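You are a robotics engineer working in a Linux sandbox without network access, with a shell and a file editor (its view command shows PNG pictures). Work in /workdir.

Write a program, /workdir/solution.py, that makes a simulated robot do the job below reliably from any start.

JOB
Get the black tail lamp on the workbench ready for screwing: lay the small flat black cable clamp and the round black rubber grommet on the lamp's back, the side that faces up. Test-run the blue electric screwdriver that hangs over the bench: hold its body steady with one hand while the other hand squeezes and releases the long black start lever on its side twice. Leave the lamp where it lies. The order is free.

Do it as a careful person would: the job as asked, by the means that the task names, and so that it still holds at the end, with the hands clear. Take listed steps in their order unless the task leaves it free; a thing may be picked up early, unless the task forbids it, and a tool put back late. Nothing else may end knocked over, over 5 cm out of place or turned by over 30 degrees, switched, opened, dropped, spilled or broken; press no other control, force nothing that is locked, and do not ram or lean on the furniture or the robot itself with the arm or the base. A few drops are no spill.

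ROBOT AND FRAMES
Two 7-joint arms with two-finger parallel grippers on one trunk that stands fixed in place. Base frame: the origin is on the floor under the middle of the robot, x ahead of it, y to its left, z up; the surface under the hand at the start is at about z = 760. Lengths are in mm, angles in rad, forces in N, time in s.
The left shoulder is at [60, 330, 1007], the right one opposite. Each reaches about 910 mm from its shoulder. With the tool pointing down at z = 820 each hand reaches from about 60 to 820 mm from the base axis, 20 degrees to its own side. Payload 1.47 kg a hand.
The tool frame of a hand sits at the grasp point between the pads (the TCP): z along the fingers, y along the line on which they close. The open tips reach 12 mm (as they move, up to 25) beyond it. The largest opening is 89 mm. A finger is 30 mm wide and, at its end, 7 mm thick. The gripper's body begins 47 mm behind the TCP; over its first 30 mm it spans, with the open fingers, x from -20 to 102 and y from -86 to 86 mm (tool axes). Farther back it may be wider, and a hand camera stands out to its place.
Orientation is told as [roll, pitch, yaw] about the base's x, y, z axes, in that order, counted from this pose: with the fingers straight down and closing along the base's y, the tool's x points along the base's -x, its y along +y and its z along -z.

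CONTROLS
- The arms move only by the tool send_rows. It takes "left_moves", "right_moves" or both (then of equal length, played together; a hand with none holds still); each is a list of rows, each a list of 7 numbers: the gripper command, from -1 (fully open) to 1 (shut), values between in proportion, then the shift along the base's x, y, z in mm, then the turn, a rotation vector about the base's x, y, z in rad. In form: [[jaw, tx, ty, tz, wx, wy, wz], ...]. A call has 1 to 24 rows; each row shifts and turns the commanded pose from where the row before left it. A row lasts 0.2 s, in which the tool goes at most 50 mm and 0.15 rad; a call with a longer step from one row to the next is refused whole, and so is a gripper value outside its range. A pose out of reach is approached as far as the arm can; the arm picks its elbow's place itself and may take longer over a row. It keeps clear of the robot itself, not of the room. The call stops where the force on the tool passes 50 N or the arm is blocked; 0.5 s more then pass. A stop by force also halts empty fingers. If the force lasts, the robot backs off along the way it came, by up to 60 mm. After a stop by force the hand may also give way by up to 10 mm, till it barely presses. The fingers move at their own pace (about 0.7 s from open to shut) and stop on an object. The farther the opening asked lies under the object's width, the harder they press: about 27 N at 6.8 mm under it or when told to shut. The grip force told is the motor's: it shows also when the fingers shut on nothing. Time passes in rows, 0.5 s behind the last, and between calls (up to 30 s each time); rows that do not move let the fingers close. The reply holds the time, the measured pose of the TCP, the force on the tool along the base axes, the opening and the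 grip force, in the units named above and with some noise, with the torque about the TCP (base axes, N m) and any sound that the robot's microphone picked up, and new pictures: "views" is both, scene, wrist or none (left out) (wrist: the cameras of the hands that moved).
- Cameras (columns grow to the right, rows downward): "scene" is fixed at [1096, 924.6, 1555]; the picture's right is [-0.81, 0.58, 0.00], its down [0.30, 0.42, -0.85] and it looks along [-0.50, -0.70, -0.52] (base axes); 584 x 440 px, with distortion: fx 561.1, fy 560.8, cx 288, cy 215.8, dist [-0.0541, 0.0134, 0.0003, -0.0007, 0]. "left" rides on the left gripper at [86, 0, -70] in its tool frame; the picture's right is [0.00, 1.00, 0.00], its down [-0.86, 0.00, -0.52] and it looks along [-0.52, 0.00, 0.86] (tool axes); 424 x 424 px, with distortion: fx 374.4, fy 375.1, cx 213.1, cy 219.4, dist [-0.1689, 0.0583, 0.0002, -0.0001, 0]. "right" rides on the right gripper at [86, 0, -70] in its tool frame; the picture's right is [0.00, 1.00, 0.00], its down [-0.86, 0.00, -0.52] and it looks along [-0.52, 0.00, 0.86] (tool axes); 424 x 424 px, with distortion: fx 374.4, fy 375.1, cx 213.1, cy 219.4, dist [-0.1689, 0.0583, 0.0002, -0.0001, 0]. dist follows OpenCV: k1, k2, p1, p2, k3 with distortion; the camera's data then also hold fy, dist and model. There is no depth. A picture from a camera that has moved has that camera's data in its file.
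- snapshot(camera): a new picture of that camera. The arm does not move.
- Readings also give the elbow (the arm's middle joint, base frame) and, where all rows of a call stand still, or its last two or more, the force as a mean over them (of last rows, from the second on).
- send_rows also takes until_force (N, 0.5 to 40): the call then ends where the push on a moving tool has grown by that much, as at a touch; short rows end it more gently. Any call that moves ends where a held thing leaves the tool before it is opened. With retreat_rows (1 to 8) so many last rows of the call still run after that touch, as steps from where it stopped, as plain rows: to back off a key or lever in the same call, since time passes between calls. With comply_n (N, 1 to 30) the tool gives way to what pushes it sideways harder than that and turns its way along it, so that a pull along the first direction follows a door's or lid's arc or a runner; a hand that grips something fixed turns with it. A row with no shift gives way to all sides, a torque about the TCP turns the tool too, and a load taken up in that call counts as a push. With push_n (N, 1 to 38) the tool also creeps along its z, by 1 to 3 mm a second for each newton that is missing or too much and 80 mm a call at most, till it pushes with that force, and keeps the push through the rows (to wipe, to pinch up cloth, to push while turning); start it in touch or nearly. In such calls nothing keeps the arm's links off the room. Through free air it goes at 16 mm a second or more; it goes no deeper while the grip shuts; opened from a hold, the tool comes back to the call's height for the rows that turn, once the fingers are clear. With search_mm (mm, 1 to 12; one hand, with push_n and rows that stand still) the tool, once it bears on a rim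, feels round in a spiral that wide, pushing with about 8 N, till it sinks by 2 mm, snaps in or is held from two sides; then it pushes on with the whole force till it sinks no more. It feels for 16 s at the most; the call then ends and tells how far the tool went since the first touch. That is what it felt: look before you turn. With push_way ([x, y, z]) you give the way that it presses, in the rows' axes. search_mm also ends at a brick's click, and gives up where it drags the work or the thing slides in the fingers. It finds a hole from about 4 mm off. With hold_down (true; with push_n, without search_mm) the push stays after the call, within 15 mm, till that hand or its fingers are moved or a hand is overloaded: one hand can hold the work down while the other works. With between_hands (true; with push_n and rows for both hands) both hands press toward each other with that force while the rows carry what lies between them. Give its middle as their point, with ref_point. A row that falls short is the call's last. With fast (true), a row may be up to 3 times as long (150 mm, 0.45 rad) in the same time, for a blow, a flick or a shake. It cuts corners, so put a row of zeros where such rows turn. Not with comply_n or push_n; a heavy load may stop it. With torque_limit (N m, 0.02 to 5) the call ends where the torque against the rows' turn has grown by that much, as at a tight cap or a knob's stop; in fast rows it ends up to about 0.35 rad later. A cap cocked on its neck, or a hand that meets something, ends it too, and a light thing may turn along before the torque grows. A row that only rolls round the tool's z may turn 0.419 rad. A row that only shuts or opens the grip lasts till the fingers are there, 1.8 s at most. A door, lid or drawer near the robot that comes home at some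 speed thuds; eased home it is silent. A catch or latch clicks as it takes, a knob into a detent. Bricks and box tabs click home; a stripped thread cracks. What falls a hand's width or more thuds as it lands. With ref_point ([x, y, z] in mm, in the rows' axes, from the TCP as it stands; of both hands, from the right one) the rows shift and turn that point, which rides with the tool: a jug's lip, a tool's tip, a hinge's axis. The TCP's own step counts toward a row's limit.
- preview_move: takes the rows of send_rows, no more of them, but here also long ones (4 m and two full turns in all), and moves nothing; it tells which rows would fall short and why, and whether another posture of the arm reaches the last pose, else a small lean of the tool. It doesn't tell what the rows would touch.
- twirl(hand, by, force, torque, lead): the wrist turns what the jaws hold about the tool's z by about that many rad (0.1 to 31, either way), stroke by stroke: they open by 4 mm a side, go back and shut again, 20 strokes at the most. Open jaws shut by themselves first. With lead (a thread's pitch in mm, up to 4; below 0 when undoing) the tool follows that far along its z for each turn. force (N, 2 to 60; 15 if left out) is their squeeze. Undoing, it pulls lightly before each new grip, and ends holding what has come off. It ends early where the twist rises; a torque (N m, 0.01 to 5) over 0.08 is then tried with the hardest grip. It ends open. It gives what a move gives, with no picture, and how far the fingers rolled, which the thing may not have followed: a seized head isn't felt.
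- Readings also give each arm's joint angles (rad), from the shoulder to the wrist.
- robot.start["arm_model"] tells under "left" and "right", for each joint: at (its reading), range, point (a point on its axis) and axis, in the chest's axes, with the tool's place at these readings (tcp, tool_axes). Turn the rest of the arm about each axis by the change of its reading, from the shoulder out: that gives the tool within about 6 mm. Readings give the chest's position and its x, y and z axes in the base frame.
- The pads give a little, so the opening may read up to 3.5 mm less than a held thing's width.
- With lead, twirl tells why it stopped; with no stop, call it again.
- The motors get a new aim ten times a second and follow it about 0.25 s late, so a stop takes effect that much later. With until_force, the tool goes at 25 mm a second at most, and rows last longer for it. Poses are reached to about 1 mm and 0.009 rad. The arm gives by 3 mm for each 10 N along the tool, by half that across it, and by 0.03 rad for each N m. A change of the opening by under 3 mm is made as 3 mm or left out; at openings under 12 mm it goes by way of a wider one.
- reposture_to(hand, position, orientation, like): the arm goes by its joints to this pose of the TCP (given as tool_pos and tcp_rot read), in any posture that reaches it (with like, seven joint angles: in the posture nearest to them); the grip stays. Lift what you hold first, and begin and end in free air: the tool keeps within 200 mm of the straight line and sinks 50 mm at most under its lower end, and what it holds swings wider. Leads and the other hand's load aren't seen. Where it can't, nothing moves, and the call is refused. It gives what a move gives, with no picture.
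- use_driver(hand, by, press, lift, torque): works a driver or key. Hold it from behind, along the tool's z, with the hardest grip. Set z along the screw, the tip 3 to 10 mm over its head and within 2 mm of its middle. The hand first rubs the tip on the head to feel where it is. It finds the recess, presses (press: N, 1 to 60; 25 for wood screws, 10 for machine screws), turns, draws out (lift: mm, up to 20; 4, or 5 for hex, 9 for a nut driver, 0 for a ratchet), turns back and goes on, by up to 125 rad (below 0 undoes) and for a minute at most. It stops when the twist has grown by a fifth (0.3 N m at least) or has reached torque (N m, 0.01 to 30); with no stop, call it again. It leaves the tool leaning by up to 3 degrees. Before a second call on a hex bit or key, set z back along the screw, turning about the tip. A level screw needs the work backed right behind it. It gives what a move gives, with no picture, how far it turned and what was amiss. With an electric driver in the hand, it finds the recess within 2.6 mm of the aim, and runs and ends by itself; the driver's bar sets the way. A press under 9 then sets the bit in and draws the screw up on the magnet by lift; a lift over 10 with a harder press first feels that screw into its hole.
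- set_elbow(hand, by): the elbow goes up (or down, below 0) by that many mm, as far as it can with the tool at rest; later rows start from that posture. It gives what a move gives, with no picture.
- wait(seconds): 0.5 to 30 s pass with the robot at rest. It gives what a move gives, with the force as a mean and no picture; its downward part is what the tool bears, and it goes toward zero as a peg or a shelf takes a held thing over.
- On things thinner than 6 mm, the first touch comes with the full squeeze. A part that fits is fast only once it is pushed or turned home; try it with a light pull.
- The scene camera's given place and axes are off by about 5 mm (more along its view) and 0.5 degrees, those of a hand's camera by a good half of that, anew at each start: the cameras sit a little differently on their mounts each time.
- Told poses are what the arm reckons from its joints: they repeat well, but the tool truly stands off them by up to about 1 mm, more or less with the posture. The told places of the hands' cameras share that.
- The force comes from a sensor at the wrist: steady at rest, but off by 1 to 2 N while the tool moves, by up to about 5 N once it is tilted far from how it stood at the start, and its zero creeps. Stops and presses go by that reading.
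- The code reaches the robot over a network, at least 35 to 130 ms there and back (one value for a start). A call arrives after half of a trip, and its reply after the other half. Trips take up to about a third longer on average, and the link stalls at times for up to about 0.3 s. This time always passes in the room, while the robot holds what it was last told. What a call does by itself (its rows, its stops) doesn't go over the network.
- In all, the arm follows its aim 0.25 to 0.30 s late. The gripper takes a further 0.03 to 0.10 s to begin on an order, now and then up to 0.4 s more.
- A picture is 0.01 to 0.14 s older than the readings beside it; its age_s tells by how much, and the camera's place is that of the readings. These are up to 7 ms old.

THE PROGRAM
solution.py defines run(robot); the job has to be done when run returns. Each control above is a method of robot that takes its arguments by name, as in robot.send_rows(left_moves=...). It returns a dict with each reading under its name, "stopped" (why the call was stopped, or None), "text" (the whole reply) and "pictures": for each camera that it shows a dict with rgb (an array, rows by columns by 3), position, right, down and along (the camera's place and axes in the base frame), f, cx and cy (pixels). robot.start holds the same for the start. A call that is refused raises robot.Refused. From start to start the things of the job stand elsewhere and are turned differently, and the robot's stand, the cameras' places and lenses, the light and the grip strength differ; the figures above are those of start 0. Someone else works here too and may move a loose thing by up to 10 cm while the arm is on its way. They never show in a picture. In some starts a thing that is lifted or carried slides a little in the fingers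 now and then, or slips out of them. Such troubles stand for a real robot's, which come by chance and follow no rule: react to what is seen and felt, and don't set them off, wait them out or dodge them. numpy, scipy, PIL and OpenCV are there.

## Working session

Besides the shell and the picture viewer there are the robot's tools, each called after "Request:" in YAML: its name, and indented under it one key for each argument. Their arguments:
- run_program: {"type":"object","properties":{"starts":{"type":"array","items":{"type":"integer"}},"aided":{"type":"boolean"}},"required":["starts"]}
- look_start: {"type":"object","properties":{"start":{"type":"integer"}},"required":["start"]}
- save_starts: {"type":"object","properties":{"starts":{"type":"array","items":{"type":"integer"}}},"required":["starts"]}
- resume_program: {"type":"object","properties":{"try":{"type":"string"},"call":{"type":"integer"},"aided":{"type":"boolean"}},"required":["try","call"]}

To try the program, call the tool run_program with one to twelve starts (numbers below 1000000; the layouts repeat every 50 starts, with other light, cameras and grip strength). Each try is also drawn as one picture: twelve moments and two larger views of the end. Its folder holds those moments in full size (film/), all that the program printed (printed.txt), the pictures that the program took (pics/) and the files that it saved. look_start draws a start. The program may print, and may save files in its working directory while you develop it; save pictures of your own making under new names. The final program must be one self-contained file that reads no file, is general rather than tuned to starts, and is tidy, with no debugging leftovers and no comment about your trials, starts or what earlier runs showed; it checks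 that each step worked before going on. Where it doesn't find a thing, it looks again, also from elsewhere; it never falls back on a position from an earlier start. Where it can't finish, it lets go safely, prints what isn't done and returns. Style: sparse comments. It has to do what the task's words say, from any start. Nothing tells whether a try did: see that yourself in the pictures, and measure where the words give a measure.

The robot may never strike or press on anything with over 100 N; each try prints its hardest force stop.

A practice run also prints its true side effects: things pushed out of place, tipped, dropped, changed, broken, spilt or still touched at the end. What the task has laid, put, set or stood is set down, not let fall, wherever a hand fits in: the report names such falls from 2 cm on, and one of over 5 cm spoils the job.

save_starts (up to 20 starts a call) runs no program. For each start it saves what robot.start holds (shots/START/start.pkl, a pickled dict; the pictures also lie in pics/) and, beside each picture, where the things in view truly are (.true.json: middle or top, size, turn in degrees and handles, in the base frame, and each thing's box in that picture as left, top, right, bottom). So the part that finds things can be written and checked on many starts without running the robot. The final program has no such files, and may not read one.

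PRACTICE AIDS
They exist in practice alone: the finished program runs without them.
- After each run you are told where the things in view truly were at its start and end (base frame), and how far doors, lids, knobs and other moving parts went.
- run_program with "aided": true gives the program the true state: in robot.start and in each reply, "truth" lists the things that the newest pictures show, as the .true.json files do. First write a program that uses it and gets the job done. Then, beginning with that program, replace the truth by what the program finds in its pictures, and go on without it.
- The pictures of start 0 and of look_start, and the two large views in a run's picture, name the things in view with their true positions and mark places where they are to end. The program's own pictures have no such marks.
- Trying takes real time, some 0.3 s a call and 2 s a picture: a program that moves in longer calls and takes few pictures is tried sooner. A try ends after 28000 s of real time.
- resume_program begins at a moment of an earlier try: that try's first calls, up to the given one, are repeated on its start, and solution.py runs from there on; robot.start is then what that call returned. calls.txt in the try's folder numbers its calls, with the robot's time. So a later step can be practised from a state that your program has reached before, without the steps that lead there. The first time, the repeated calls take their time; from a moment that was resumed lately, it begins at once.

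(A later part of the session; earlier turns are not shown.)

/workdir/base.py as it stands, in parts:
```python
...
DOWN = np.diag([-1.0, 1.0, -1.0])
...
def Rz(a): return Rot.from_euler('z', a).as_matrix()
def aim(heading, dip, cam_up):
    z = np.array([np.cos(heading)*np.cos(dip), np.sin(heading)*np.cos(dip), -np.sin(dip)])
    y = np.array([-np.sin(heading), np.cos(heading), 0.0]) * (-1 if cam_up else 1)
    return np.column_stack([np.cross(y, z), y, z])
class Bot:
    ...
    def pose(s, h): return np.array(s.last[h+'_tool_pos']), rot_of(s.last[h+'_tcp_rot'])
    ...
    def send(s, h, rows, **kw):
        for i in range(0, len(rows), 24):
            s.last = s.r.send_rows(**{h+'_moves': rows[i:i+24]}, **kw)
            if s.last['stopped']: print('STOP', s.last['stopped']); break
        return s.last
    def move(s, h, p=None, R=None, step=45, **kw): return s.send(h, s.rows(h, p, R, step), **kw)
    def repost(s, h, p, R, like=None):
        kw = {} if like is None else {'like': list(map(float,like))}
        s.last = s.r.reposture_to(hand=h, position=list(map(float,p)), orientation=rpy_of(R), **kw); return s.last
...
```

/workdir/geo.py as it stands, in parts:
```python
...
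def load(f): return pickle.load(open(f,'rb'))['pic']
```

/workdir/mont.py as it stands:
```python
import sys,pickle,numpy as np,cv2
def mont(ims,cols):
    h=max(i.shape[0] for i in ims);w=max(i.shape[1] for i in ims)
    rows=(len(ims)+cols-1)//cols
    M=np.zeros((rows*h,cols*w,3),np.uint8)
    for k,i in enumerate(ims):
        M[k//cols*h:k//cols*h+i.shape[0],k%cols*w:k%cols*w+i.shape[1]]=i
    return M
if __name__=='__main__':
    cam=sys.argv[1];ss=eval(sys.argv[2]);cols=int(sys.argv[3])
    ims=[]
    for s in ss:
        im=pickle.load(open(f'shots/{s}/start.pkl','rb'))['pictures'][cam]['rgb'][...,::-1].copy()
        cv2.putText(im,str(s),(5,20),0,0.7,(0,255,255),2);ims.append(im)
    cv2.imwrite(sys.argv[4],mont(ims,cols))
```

View /workdir/v/a.png

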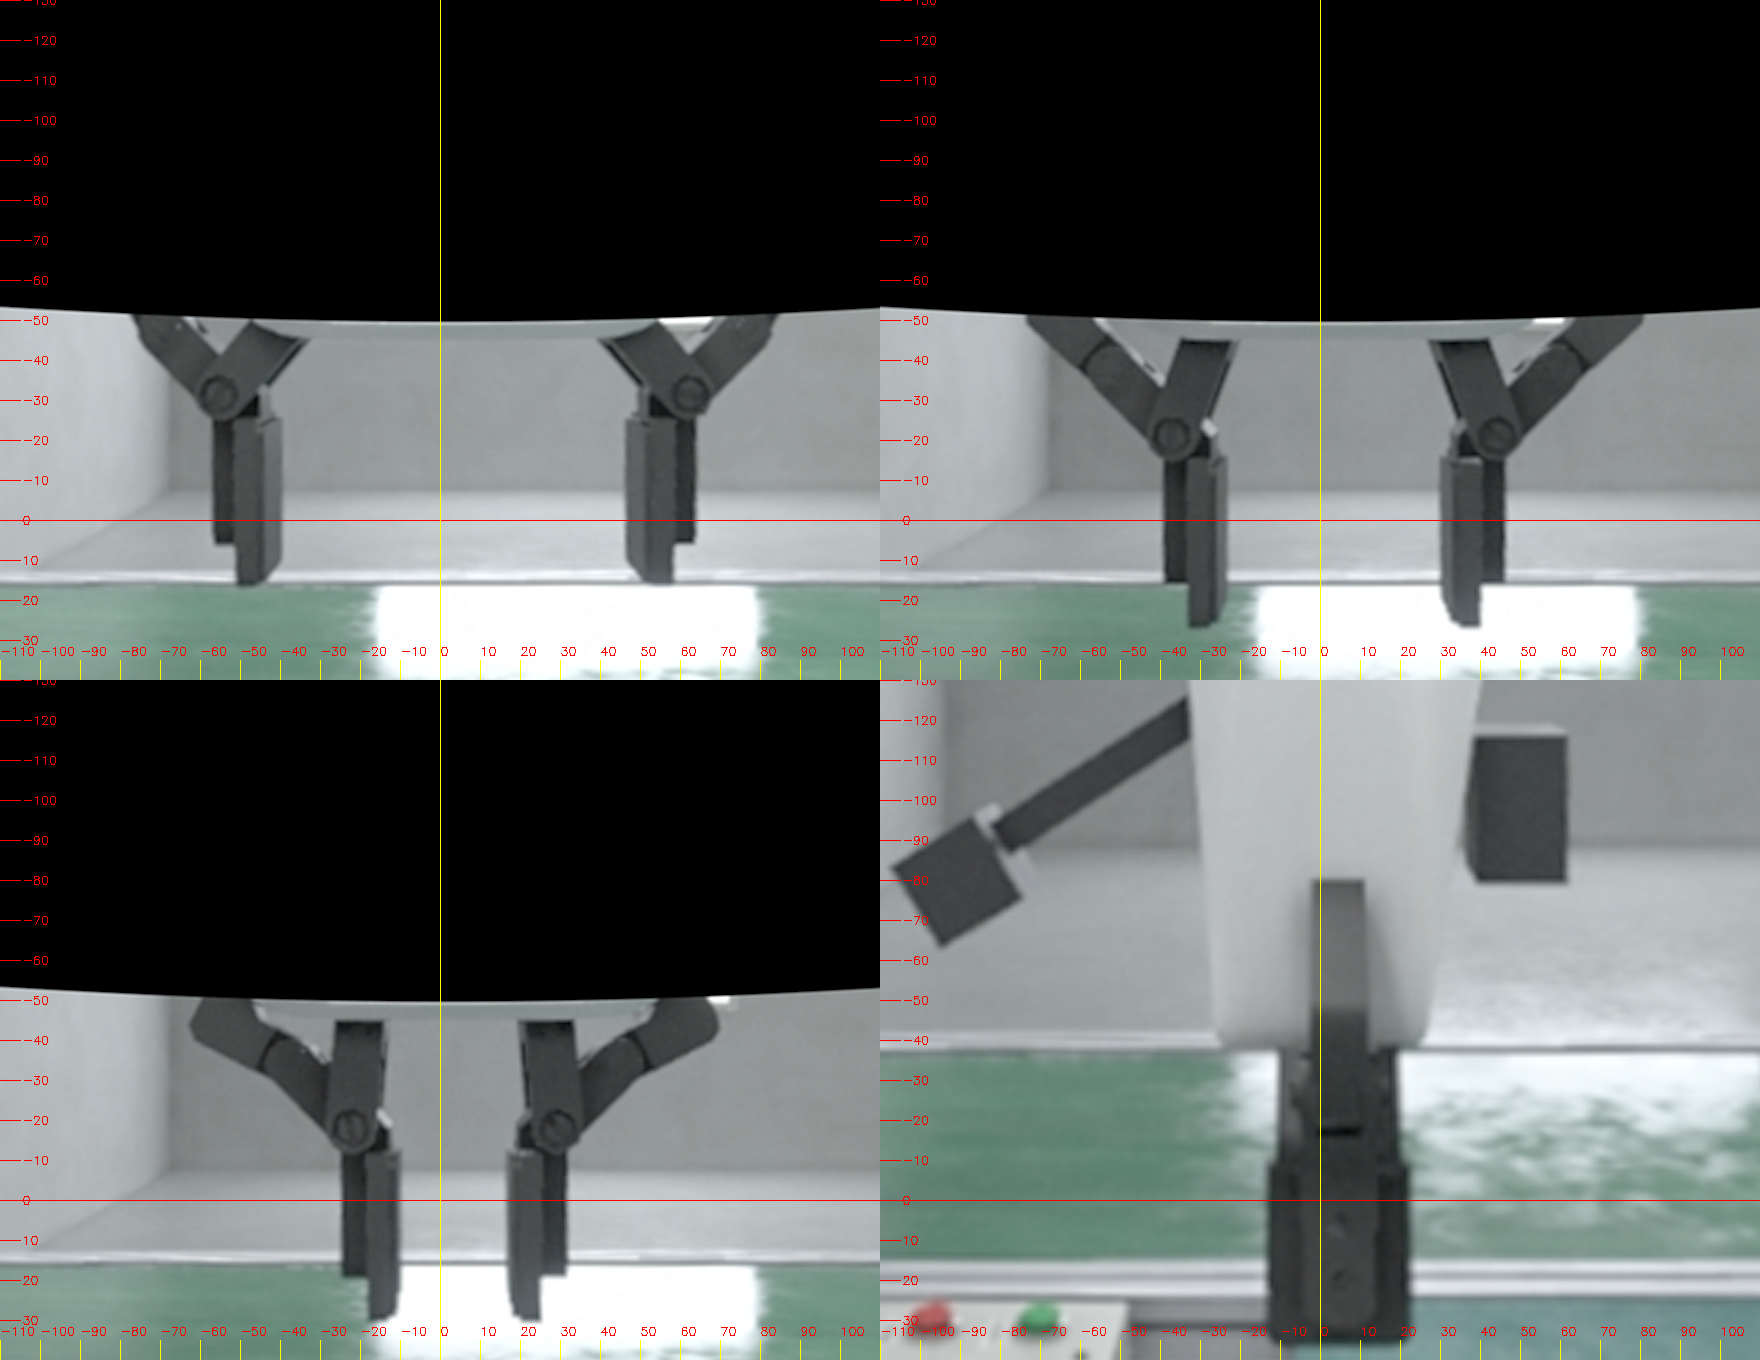

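View /workdir/v/b.png

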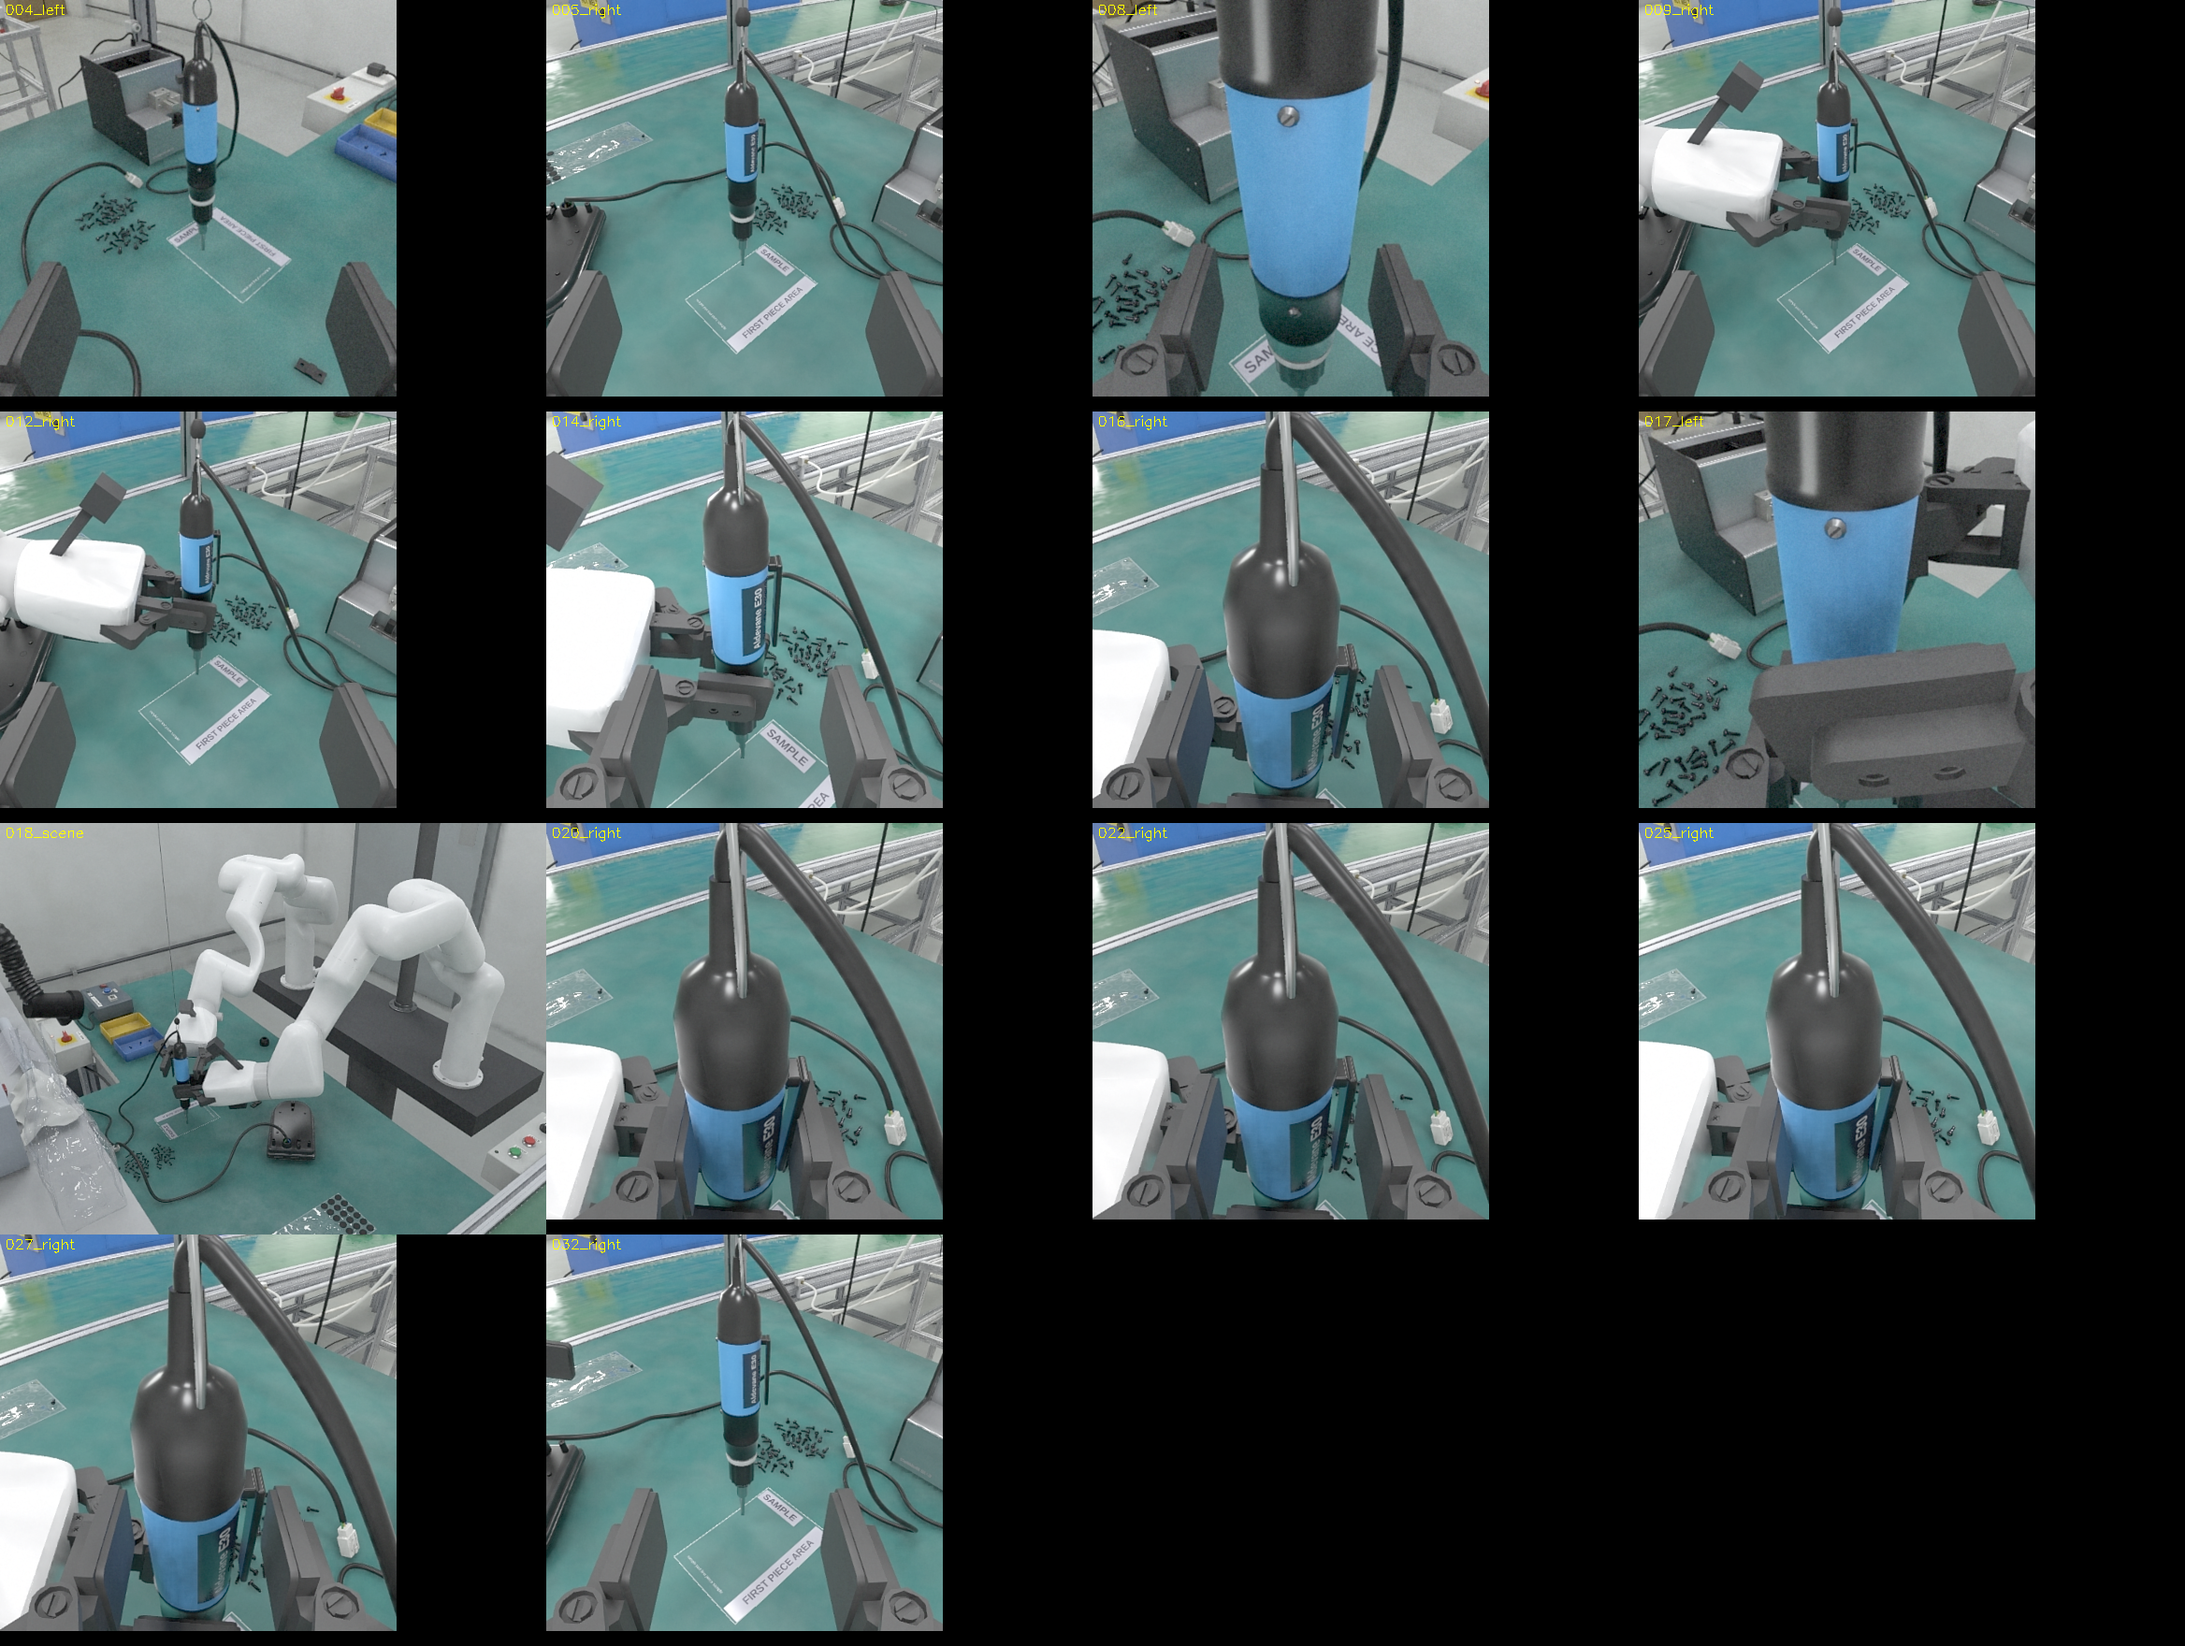

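```bash
cd /workdir; cat > gather.py <<'E'
import warnings; warnings.simplefilter('ignore')
SIDE={'left':1,'right':-1}
def jaw(w): return float(np.clip(1-2*w/88.8,-1,1))
def az(h,p): return np.arctan2(p[1]-330*SIDE[h],p[0]-60)
def yaw_now(b,h):
    p,R=b.pose(h); y=np.arctan2(-R[1,0],-R[0,0]); s=SIDE[h]
    return az(h,p)+s*((s*(y-az(h,p))+0.9)%(2*np.pi)-0.9)
def godown(b,h,p,yaw):
    p0,R0=b.pose(h); d=np.array(p,float)-p0; dy=yaw-yaw_now(b,h)
    w=Rot.from_matrix(DOWN@(Rz(-yaw_now(b,h))@R0).T).as_rotvec()
    n=int(np.ceil(max(np.linalg.norm(d)/45,abs(dy)/0.14,1)))
    b.send(h,[[b.jaw[h],*(d/n).tolist(),0,0,dy/n]]*n)
    p1,R1=b.pose(h); e=np.linalg.norm(p1-p); a=Rot.from_matrix(R1@(Rz(yaw)@DOWN).T).magnitude()
    if e>4 or a>0.03: print('OFF',h,np.round(p),round(yaw-az(h,p),2),round(e,1),round(a,3),b.last[h+'_joint angles'])
def run(robot):
    b=Bot(robot); data={}; T={}
    def snap(h,tag):
        r=robot.snapshot(camera=h); data[tag]=dict(r['pictures'][h],hand=h,tcp=b.pose(h) if h!='scene' else None,opening=b.last.get(h+'_opening'))
        for t in r['truth']: T[t['name']]=t
    for t in robot.start['truth']: T[t['name']]=t
    D=np.array(T['electric screwdriver']['centre'])
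    b.repost('left',[430,270,1050],aim(-0.5,0.2,True),[0.2,-0.3,-0.3,2.5,2.0,1.0,-2.5])
    b.repost('right',[450,-150,1050],aim(0.65,0.2,True),[0.5,-0.2,-0.2,2.4,2.4,0.8,-2.6])
    print(b.last['left_joint angles'],b.last['right_joint angles'])
    snap('left','far_l'); snap('right','far_r')
    RL = aim(np.radians(-43), np.radians(13), True); RR = aim(np.radians(47), np.radians(12), True)
    b.move('left',np.r_[D[:2],910]-130*RL[:,2],RL); b.move('right',np.r_[D[:2],920]-130*RR[:,2],RR)
    snap('left','near_l'); snap('right','near_r')
    b.move('left',[430,270,1050],aim(-0.5,0.2,True)); b.move('right',[450,-150,1050],aim(0.65,0.2,True))
    b.repost('left',[350,200,1130],DOWN,[0.8,-0.5,-0.3,1.9,-0.2,1.6,-2.6]); b.repost('right',[350,-200,1130],DOWN,[0.8,-0.5,-0.3,1.9,-0.2,1.6,-2.6])
    print(b.last['left_joint angles'],b.last['right_joint angles'])
    snap('left','sur_l'); snap('right','sur_r')
    L=np.array(T['black tail lamp']['centre'])
    def park(h): godown(b,h,[270,520*SIDE[h],1100],SIDE[h]*1.2)
    park('left'); park('right')
    cur=None
    for name,tag in (('rubber grommet','g'),('black cable clamp','c')):
        P=np.array(T[name]['centre'])
        h=min(SIDE,key=lambda h:max(np.hypot(X[0]-60,X[1]-330*SIDE[h]) for X in (P,L))); s=SIDE[h]
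        if cur and cur!=h: godown(b,cur,np.r_[b.pose(cur)[0][:2]*[0.8,1],1050],yaw_now(b,cur)); park(cur)
        def safe(X):
            v=X[:2]-D[:2]; return D[:2]+v*max(1,160/np.linalg.norm(v))
        if cur!=h:
            c=safe(L); godown(b,h,[min(c[0],D[0]-180),c[1],980],az(h,c)+s*0.4)
            for k,a in enumerate((0.4,1.8,3.2,4.6)):
                y=az(h,c)+s*a; godown(b,h,[*c,950],y); snap(h,f'lamp{tag}{k}')
        c=safe(P); p0=b.pose(h)[0]
        godown(b,h,[min(p0[0],D[0]-180),p0[1],950],yaw_now(b,h))
        godown(b,h,[min(c[0],D[0]-180),c[1],950],az(h,c)+s*0.4)
        for k,a in enumerate((0.4,2.0,3.6)):
            godown(b,h,[*c,905],az(h,c)+s*a); snap(h,f'{tag}{k}')
        cur=h
    pickle.dump({'pics':data,'truth':T},open('data.pkl','wb'))
E
cat base.py gather.py > solution.py
```

```text
(no output)
```

Request:
run_program:
  starts: [0,1,2,3,23,26]
  aided: true

```text
start 0: the program ran to its end; ended at 69 s after 42 calls; force stops 0; side effects: none; picture: runs/006_start0/film.png
truly, at the start (base frame, mm): rubber grommet middle [401.0, -56.0, 769.0], turned 53.0 degrees; black tail lamp middle [562.0, 271.0, 784.0], turned -40.0 degrees; black cable clamp middle [566.0, 141.0, 763.0], turned 100.0 degrees; electric screwdriver middle [733.0, 120.0, 944.0], turned -95.0 degrees; driver start lever middle [747.0, 108.0, 927.0], turned to -0.0 degrees (shut 0.0, open 4.0); direction switch middle [739.0, 136.0, 971.0], slid to 0.0 (shut 0.0, open 7.0)
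truly, at the end (base frame, mm): black tail lamp middle [562.0, 271.0, 784.0], turned -40.0 degrees; black cable clamp middle [566.0, 141.0, 763.0], turned 100.0 degrees; electric screwdriver middle [733.0, 120.0, 944.0], turned -95.0 degrees; driver start lever middle [747.0, 108.0, 927.0], turned to -0.0 degrees (shut 0.0, open 4.0); torque ring middle [732.0, 118.0, 834.0], turned to 90.0 degrees (shut 0.0, open 180.0); driver bit middle [732.0, 118.0, 805.0], turned to 0.0 degrees (shut 0.0, open 360.0); lamp lead middle [788.0, 248.0, 802.0]; round foam pad middle [597.0, 457.0, 762.0], turned -102.0 degrees; round foam pad middle [614.0, 457.0, 762.0], turned -102.0 degrees; round foam pad middle [631.0, 457.0, 762.0], turned -102.0 degrees; white connector middle [892.0, 101.0, 775.0], turned -180.0 degrees; round foam pad middle [597.0, 474.0, 762.0], turned -102.0 degrees; round foam pad middle [614.0, 474.0, 762.0], turned -102.0 degrees; round foam pad middle [631.0, 474.0, 762.0], turned -102.0 degrees; round foam pad middle [597.0, 491.0, 762.0], turned -102.0 degrees; round foam pad middle [614.0, 491.0, 762.0], turned -102.0 degrees
truly, parts that move: driver start lever turns from 0 (shut) to 4 (open) degrees: -0 at the start, -0 to -0 on the way, -0 at the end; direction switch slides from 0 (shut) to 7 (open) mm: 0 at the start, 0 to 0 on the way, 0 at the end; torque ring turns from 0 (shut) to 180 (open) degrees: 90 at the start, 90 to 90 on the way, 90 at the end; driver bit turns from 0 (shut) to 360 (open) degrees: 0 at the start, 0 to 0 on the way, 0 at the end; green start button slides from 0 (shut) to 4 (open) mm: -0 at the start, -0 to -0 on the way, -0 at the end; red stop button slides from 0 (shut) to 4 (open) mm: -0 at the start, -0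 to -0 on the way, -0 at the end; belt speed dial turns from 0 (shut) to 120 (open) degrees: 0 at the start, 0 to 0 on the way, 0 at the end
[0.162, -0.944, -0.105, 2.953, 2.021, 0.412, -2.231] [0.093, -0.691, 0.284, 2.801, 2.382, 0.541, -2.339]
[0.873, -0.545, -0.305, 2.046, -0.157, 1.623, -2.541] [0.873, -0.55, -0.309, 2.047, -0.154, 1.621, -2.543]

start 1: the program ran to its end; ended at 70 s after 43 calls; force stops 0; side effects: none; picture: runs/006_start1/film.png
truly, at the start (base frame, mm): rubber grommet middle [504.0, 137.0, 769.0], turned 88.0 degrees; black tail lamp middle [369.0, 157.0, 784.0], turned 63.0 degrees; black cable clamp middle [389.0, -89.0, 763.0], turned 39.0 degrees; electric screwdriver middle [683.0, 70.0, 944.0], turned -95.0 degrees; driver start lever middle [697.0, 57.0, 927.0], turned to -0.0 degrees (shut 0.0, open 4.0); lamp lead middle [375.0, 166.0, 808.0]; white connector middle [304.0, 261.0, 775.0], turned 93.0 degrees; connector latch middle [297.0, 260.0, 774.0], turned to -0.0 degrees (shut 0.0, open 4.0); direction switch middle [689.0, 86.0, 971.0], slid to 0.0 (shut 0.0, open 7.0); round foam pad middle [547.0, 407.0, 762.0], turned -102.0 degrees; round foam pad middle [564.0, 407.0, 762.0], turned -102.0 degrees; round foam pad middle [547.0, 424.0, 762.0], turned -102.0 degrees; torque ring middle [682.0, 68.0, 834.0], turned to 90.0 degrees (shut 0.0, open 180.0); round foam pad middle [564.0, 424.0, 762.0], turned -102.0 degrees; round foam pad middle [581.0, 407.0, 762.0], turned -102.0 degrees; round foam pad middle [547.0, 441.0, 762.0], turned -102.0 degrees
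truly, at the end (base frame, mm): rubber grommet middle [504.0, 137.0, 769.0], turned 88.0 degrees; black tail lamp middle [369.0, 157.0, 784.0], turned 63.0 degrees; black cable clamp middle [389.0, -89.0, 763.0], turned 39.0 degrees; electric screwdriver middle [683.0, 70.0, 944.0], turned -95.0 degrees; driver start lever middle [697.0, 57.0, 927.0], turned to -0.0 degrees (shut 0.0, open 4.0); lamp lead middle [375.0, 166.0, 808.0]; torque ring middle [682.0, 68.0, 834.0], turned to 90.0 degrees (shut 0.0, open 180.0); driver bit middle [682.0, 67.0, 805.0], turned to 0.0 degrees (shut 0.0, open 360.0); direction switch middle [689.0, 86.0, 971.0], slid to 0.0 (shut 0.0, open 7.0); white connector middle [304.0, 261.0, 775.0], turned 93.0 degrees
truly, parts that move: driver start lever turns from 0 (shut) to 4 (open) degrees: -0 at the start, -0 to -0 on the way, -0 at the end; connector latch turns from 0 (shut) to 4 (open) degrees: -0 at the start, -0 to -0 on the way, -0 at the end; direction switch slides from 0 (shut) to 7 (open) mm: 0 at the start, 0 to 0 on the way, 0 at the end; torque ring turns from 0 (shut) to 180 (open) degrees: 90 at the start, 90 to 90 on the way, 90 at the end; driver bit turns from 0 (shut) to 360 (open) degrees: 0 at the start, 0 to 0 on the way, 0 at the end; green start button slides from 0 (shut) to 4 (open) mm: -0 at the start, -0 to -0 on the way, -0 at the end; red stop button slides from 0 (shut) to 4 (open) mm: -0 at the start, -0 to -0 on the way, -0 at the end; belt speed dial turns from 0 (shut) to 120 (open) degrees: 0 at the start, 0 to 0 on the way, 0 at the end
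[0.159, -0.942, -0.108, 2.955, 2.018, 0.421, -2.232] [0.08, -0.695, 0.297, 2.803, 2.386, 0.545, -2.332]
[0.871, -0.548, -0.305, 2.047, -0.155, 1.621, -2.536] [0.873, -0.55, -0.307, 2.049, -0.159, 1.618, -2.541]

start 2: the program ran to its end; ended at 92 s after 54 calls; force stops 0; side effects: none; picture: runs/006_start2/film.png
truly, at the start (base frame, mm): rubber grommet middle [447.0, 146.0, 769.0], turned -113.0 degrees; black tail lamp middle [452.0, 0.0, 784.0], turned 99.0 degrees; black cable clamp middle [568.0, -383.0, 763.0], turned -155.0 degrees; electric screwdriver middle [733.0, 70.0, 944.0], turned -95.0 degrees; driver start lever middle [747.0, 57.0, 927.0], turned to -0.0 degrees (shut 0.0, open 4.0); connector latch middle [389.0, -94.0, 776.0], turned to -0.0 degrees (shut 0.0, open 4.0); white connector middle [391.0, -89.0, 776.0], turned 156.0 degrees; lamp lead middle [482.0, -16.0, 806.0]; blue parts tray middle [685.0, -285.0, 774.0], turned -90.0 degrees; yellow parts tray middle [685.0, -385.0, 774.0], turned -90.0 degrees; torque ring middle [732.0, 68.0, 834.0], turned to 90.0 degrees (shut 0.0, open 180.0)
truly, at the end (base frame, mm): rubber grommet middle [447.0, 146.0, 769.0], turned -113.0 degrees; black tail lamp middle [452.0, 0.0, 784.0], turned 99.0 degrees; black cable clamp middle [568.0, -383.0, 763.0], turned -155.0 degrees; electric screwdriver middle [733.0, 70.0, 944.0], turned -95.0 degrees; driver start lever middle [747.0, 57.0, 927.0], turned to -0.0 degrees (shut 0.0, open 4.0); yellow parts tray middle [685.0, -385.0, 774.0], turned -90.0 degrees; black screw middle [650.0, -298.0, 766.0], turned 109.0 degrees; black screw middle [650.0, -270.0, 766.0], turned 0.0 degrees; black screw middle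 [680.0, -298.0, 766.0], turned -33.0 degrees; blue parts tray middle [685.0, -285.0, 774.0], turned -90.0 degrees; lamp tester middle [675.0, -550.0, 789.0], turned -90.0 degrees; red main switch middle [841.0, -425.0, 781.0], turned to 90.0 degrees (shut 0.0, open 90.0); green start button middle [220.0, 543.0, 767.0], slid to -0.0 (shut 0.0, open 4.0); red stop button middle [165.0, 543.0, 767.0], slid to -0.0 (shut 0.0, open 4.0); connector latch middle [389.0, -94.0, 776.0], turned to -0.0 degrees (shut 0.0, open 4.0); white connector middle [391.0, -89.0, 776.0], turned 156.0 degrees
truly, parts that move: driver start lever turns from 0 (shut) to 4 (open) degrees: -0 at the start, -0 to -0 on the way, -0 at the end; connector latch turns from 0 (shut) to 4 (open) degrees: -0 at the start, -0 to -0 on the way, -0 at the end; torque ring turns from 0 (shut) to 180 (open) degrees: 90 at the start, 90 to 90 on the way, 90 at the end; direction switch slides from 0 (shut) to 7 (open) mm: 0 at the start, 0 to 0 on the way, 0 at the end; driver bit turns from 0 (shut) to 360 (open) degrees: 0 at the start, 0 to 0 on the way, 0 at the end; green start button slides from 0 (shut) to 4 (open) mm: -0 at the start, -0 to -0 on the way, -0 at the end; belt speed dial turns from 0 (shut) to 120 (open) degrees: 0 at the start, 0 to 0 on the way, 0 at the end; red main switch turns from 0 (shut) to 90 (open) degrees: 90 at the start, 90 to 90 on the way, 90 at the end
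[0.157, -0.946, -0.103, 2.955, 2.014, 0.417, -2.222] [0.077, -0.698, 0.297, 2.806, 2.381, 0.553, -2.33]
[0.873, -0.546, -0.305, 2.046, -0.155, 1.623, -2.543] [0.878, -0.55, -0.311, 2.047, -0.161, 1.621, -2.539]

start 3: the program ran to its end; ended at 72 s after 43 calls; force stops 0; side effects: none; picture: runs/006_start3/film.png
truly, at the start (base frame, mm): rubber grommet middle [443.0, 251.0, 769.0], turned 60.0 degrees; black tail lamp middle [498.0, -36.0, 784.0], turned -175.0 degrees; black cable clamp middle [639.0, 33.0, 763.0], turned 53.0 degrees; electric screwdriver middle [783.0, 70.0, 944.0], turned -95.0 degrees; driver start lever middle [797.0, 57.0, 927.0], turned to -0.0 degrees (shut 0.0, open 4.0); lamp lead middle [556.0, -38.0, 823.0]; green start button middle [270.0, 543.0, 767.0], slid to -0.0 (shut 0.0, open 4.0); round foam pad middle [647.0, 407.0, 762.0], turned -102.0 degrees; round foam pad middle [647.0, 424.0, 762.0], turned -102.0 degrees; round foam pad middle [664.0, 407.0, 762.0], turned -102.0 degrees; round foam pad middle [647.0, 441.0, 762.0], turned -102.0 degrees; red stop button middle [215.0, 543.0, 767.0], slid to -0.0 (shut 0.0, open 4.0); round foam pad middle [664.0, 424.0, 762.0], turned -102.0 degrees; white connector middle [647.0, 48.0, 775.0], turned -12.0 degrees; round foam pad middle [647.0, 458.0, 762.0], turned -102.0 degrees; round foam pad middle [681.0, 407.0, 762.0], turned -102.0 degrees
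truly, at the end (base frame, mm): rubber grommet middle [443.0, 251.0, 769.0], turned 60.0 degrees; black tail lamp middle [498.0, -36.0, 784.0], turned -175.0 degrees; black cable clamp middle [639.0, 33.0, 763.0], turned 53.0 degrees; electric screwdriver middle [783.0, 70.0, 944.0], turned -95.0 degrees; driver start lever middle [797.0, 57.0, 927.0], turned to -0.0 degrees (shut 0.0, open 4.0); lamp lead middle [556.0, -38.0, 823.0]; white connector middle [647.0, 48.0, 775.0], turned -12.0 degrees; connector latch middle [648.0, 55.0, 774.0], turned to -0.0 degrees (shut 0.0, open 4.0); torque ring middle [782.0, 68.0, 834.0], turned to 90.0 degrees (shut 0.0, open 180.0); driver bit middle [782.0, 67.0, 805.0], turned to 0.0 degrees (shut 0.0, open 360.0); blue parts tray middle [735.0, -285.0, 774.0], turned -90.0 degrees; screwdriver cord middle [973.0, -67.0, 801.0]; round foam pad middle [647.0, 407.0, 762.0], turned -102.0 degrees; round foam pad middle [664.0, 407.0, 762.0], turned -102.0 degrees; screw feeder middle [1049.0, -55.0, 833.0], turned -90.0 degrees
truly, parts that move: driver start lever turns from 0 (shut) to 4 (open) degrees: -0 at the start, -0 to -0 on the way, -0 at the end; green start button slides from 0 (shut) to 4 (open) mm: -0 at the start, -0 to -0 on the way, -0 at the end; red stop button slides from 0 (shut) to 4 (open) mm: -0 at the start, -0 to -0 on the way, -0 at the end; direction switch slides from 0 (shut) to 7 (open) mm: 0 at the start, 0 to 0 on the way, 0 at the end; torque ring turns from 0 (shut) to 180 (open) degrees: 90 at the start, 90 to 90 on the way, 90 at the end; driver bit turns from 0 (shut) to 360 (open) degrees: 0 at the start, 0 to 0 on the way, 0 at the end; connector latch turns from 0 (shut) to 4 (open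) degrees: -0 at the start, -0 to -0 on the way, -0 at the end; belt speed dial turns from 0 (shut) to 120 (open) degrees: 0 at the start, 0 to 0 on the way, 0 at the end
[0.155, -0.944, -0.105, 2.957, 2.026, 0.424, -2.234] [0.079, -0.695, 0.298, 2.803, 2.386, 0.548, -2.337]
[0.869, -0.548, -0.305, 2.047, -0.155, 1.62, -2.543] [0.873, -0.55, -0.305, 2.047, -0.159, 1.618, -2.543]

start 23: the program ran to its end; ended at 93 s after 53 calls; force stops 0; side effects: none; picture: runs/006_start23/film.png
truly, at the start (base frame, mm): rubber grommet middle [643.0, 362.0, 769.0], turned 148.0 degrees; black tail lamp middle [457.0, -125.0, 784.0], turned -177.0 degrees; black cable clamp middle [425.0, 96.0, 763.0], turned -86.0 degrees; electric screwdriver middle [783.0, 120.0, 944.0], turned -95.0 degrees; driver start lever middle [797.0, 107.0, 927.0], turned to -0.0 degrees (shut 0.0, open 4.0); green start button middle [270.0, 593.0, 767.0], slid to -0.0 (shut 0.0, open 4.0); red stop button middle [215.0, 593.0, 767.0], slid to -0.0 (shut 0.0, open 4.0); belt speed dial middle [145.0, 593.0, 769.0], turned to 0.0 degrees (shut 0.0, open 120.0); lamp lead middle [505.0, -120.0, 811.0]; white connector middle [525.0, -2.0, 776.0], turned 20.0 degrees; round foam pad middle [647.0, 542.0, 762.0], turned -102.0 degrees
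truly, at the end (base frame, mm): rubber grommet middle [643.0, 362.0, 769.0], turned 148.0 degrees; black tail lamp middle [457.0, -125.0, 784.0], turned -177.0 degrees; black cable clamp middle [425.0, 96.0, 763.0], turned -86.0 degrees; electric screwdriver middle [783.0, 120.0, 944.0], turned -95.0 degrees; driver start lever middle [797.0, 107.0, 927.0], turned to -0.0 degrees (shut 0.0, open 4.0); connector latch middle [523.0, 4.0, 776.0], turned to -0.0 degrees (shut 0.0, open 4.0); white connector middle [525.0, -2.0, 776.0], turned 20.0 degrees; lamp lead middle [505.0, -120.0, 811.0]; green start button middle [270.0, 593.0, 767.0], slid to -0.0 (shut 0.0, open 4.0); red stop button middle [215.0, 593.0, 767.0], slid to -0.0 (shut 0.0, open 4.0); belt speed dial middle [145.0, 593.0, 769.0], turned to 0.0 degrees (shut 0.0, open 120.0); torque ring middle [782.0, 118.0, 834.0], turned to 90.0 degrees (shut 0.0, open 180.0); driver bit middle [782.0, 117.0, 805.0], turned to 0.0 degrees (shut 0.0, open 360.0); round foam pad middle [647.0, 457.0, 762.0], turned -102.0 degrees
truly, parts that move: driver start lever turns from 0 (shut) to 4 (open) degrees: -0 at the start, -0 to -0 on the way, -0 at the end; green start button slides from 0 (shut) to 4 (open) mm: -0 at the start, -0 to -0 on the way, -0 at the end; red stop button slides from 0 (shut) to 4 (open) mm: -0 at the start, -0 to -0 on the way, -0 at the end; belt speed dial turns from 0 (shut) to 120 (open) degrees: 0 at the start, 0 to 0 on the way, 0 at the end; direction switch slides from 0 (shut) to 7 (open) mm: 0 at the start, 0 to 0 on the way, 0 at the end; torque ring turns from 0 (shut) to 180 (open) degrees: 90 at the start, 90 to 90 on the way, 90 at the end; driver bit turns from 0 (shut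) to 360 (open) degrees: 0 at the start, 0 to 0 on the way, 0 at the end; connector latch turns from 0 (shut) to 4 (open) degrees: -0 at the start, -0 to -0 on the way, -0 at the end
[0.155, -0.944, -0.103, 2.955, 2.025, 0.421, -2.231] [0.101, -0.691, 0.279, 2.8, 2.389, 0.531, -2.347]
[0.874, -0.545, -0.309, 2.044, -0.157, 1.623, -2.541] [0.869, -0.55, -0.304, 2.051, -0.157, 1.618, -2.543]

start 26: the program ran to its end; ended at 74 s after 43 calls; force stops 0; side effects: none; picture: runs/006_start26/film.png
truly, at the start (base frame, mm): rubber grommet middle [624.0, 309.0, 769.0], turned -176.0 degrees; black tail lamp middle [655.0, 87.0, 784.0], turned 150.0 degrees; black cable clamp middle [538.0, -21.0, 763.0], turned 26.0 degrees; electric screwdriver middle [783.0, 70.0, 944.0], turned -95.0 degrees; driver start lever middle [797.0, 58.0, 927.0], turned to -0.0 degrees (shut 0.0, open 4.0); green start button middle [270.0, 543.0, 767.0], slid to -0.0 (shut 0.0, open 4.0); round foam pad middle [647.0, 408.0, 762.0], turned -102.0 degrees
truly, at the end (base frame, mm): rubber grommet middle [624.0, 309.0, 769.0], turned -176.0 degrees; black tail lamp middle [655.0, 87.0, 784.0], turned 150.0 degrees; black cable clamp middle [538.0, -21.0, 763.0], turned 26.0 degrees; electric screwdriver middle [783.0, 70.0, 944.0], turned -95.0 degrees; driver start lever middle [797.0, 58.0, 927.0], turned to -0.0 degrees (shut 0.0, open 4.0); lamp lead middle [729.0, 60.0, 809.0]; torque ring middle [782.0, 68.0, 834.0], turned to 90.0 degrees (shut 0.0, open 180.0); driver bit middle [782.0, 67.0, 805.0], turned to 0.0 degrees (shut 0.0, open 360.0); white connector middle [764.0, 164.0, 776.0], turned 34.0 degrees; black screw middle [846.0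, 104.0, 762.0], turned 170.0 degrees; black screw middle [859.0, 82.0, 762.0], turned -176.0 degrees; black screw middle [855.0, 106.0, 762.0], turned 112.0 degrees; black screw middle [858.0, 119.0, 762.0], turned -153.0 degrees; black screw middle [868.0, 93.0, 762.0], turned 5.0 degrees; black screw middle [854.0, 133.0, 762.0], turned -127.0 degrees; black screw middle [875.0, 85.0, 762.0], turned 135.0 degrees
truly, parts that move: driver start lever turns from 0 (shut) to 4 (open) degrees: -0 at the start, -0 to -0 on the way, -0 at the end; green start button slides from 0 (shut) to 4 (open) mm: -0 at the start, -0 to -0 on the way, -0 at the end; direction switch slides from 0 (shut) to 7 (open) mm: 0 at the start, 0 to 0 on the way, 0 at the end; torque ring turns from 0 (shut) to 180 (open) degrees: 90 at the start, 90 to 90 on the way, 90 at the end; driver bit turns from 0 (shut) to 360 (open) degrees: 0 at the start, 0 to 0 on the way, 0 at the end; connector latch turns from 0 (shut) to 4 (open) degrees: -0 at the start, -0 to -0 on the way, -0 at the end; red stop button slides from 0 (shut) to 4 (open) mm: -0 at the start, -0 to -0 on the way, -0 at the end; belt speed dial turns from 0 (shut) to 120 (open) degrees: 0 at the start, 0 to 0 on the way, 0 at the end
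[0.161, -0.944, -0.112, 2.955, 2.016, 0.422, -2.236] [0.07, -0.698, 0.304, 2.805, 2.382, 0.553, -2.327]
[0.873, -0.552, -0.307, 2.049, -0.159, 1.618, -2.545] [0.874, -0.55, -0.309, 2.047, -0.161, 1.62, -2.539]
```

```bash
cd /workdir; cat > dat.py <<'E'
import glob,pickle,re,numpy as np,cv2
from mont import mont
def sets():
    out={}
    for f in sorted(glob.glob('runs/*/data.pkl')): out[int(re.search(r'start(\d+)',f).group(1))]=f
    return dict(sorted(out.items()))
def get(s): return pickle.load(open(sets()[s],'rb'))
def gam(im,g=0.6): return (255*(im/255.)**g).astype(np.uint8)
def lab(im,t): im=np.ascontiguousarray(im); cv2.putText(im,str(t),(5,15),0,0.5,(255,255,0),1); return im
def save(f,ims,cols): cv2.imwrite(f,mont(ims,cols)[...,::-1])
E
python3 - <<'E'
from dat import *
ims=[]
for s in (1,2,3,26):
    d=get(s)['pics']
    for k in range(4): ims.append(lab(gam(d[f'lampg{k}']['rgb']),s))
save('v/a.png',ims,4)
ims=[]
for s in (1,3,23):
    d=get(s)['pics']
    for k in ('far_l','far_r','sur_r','sur_l','c0'): ims.append(lab(cv2.resize(gam(d[k]['rgb']),(340,340)),s))
save('v/b.png',ims,5)
E
```

```text
(no output)
```

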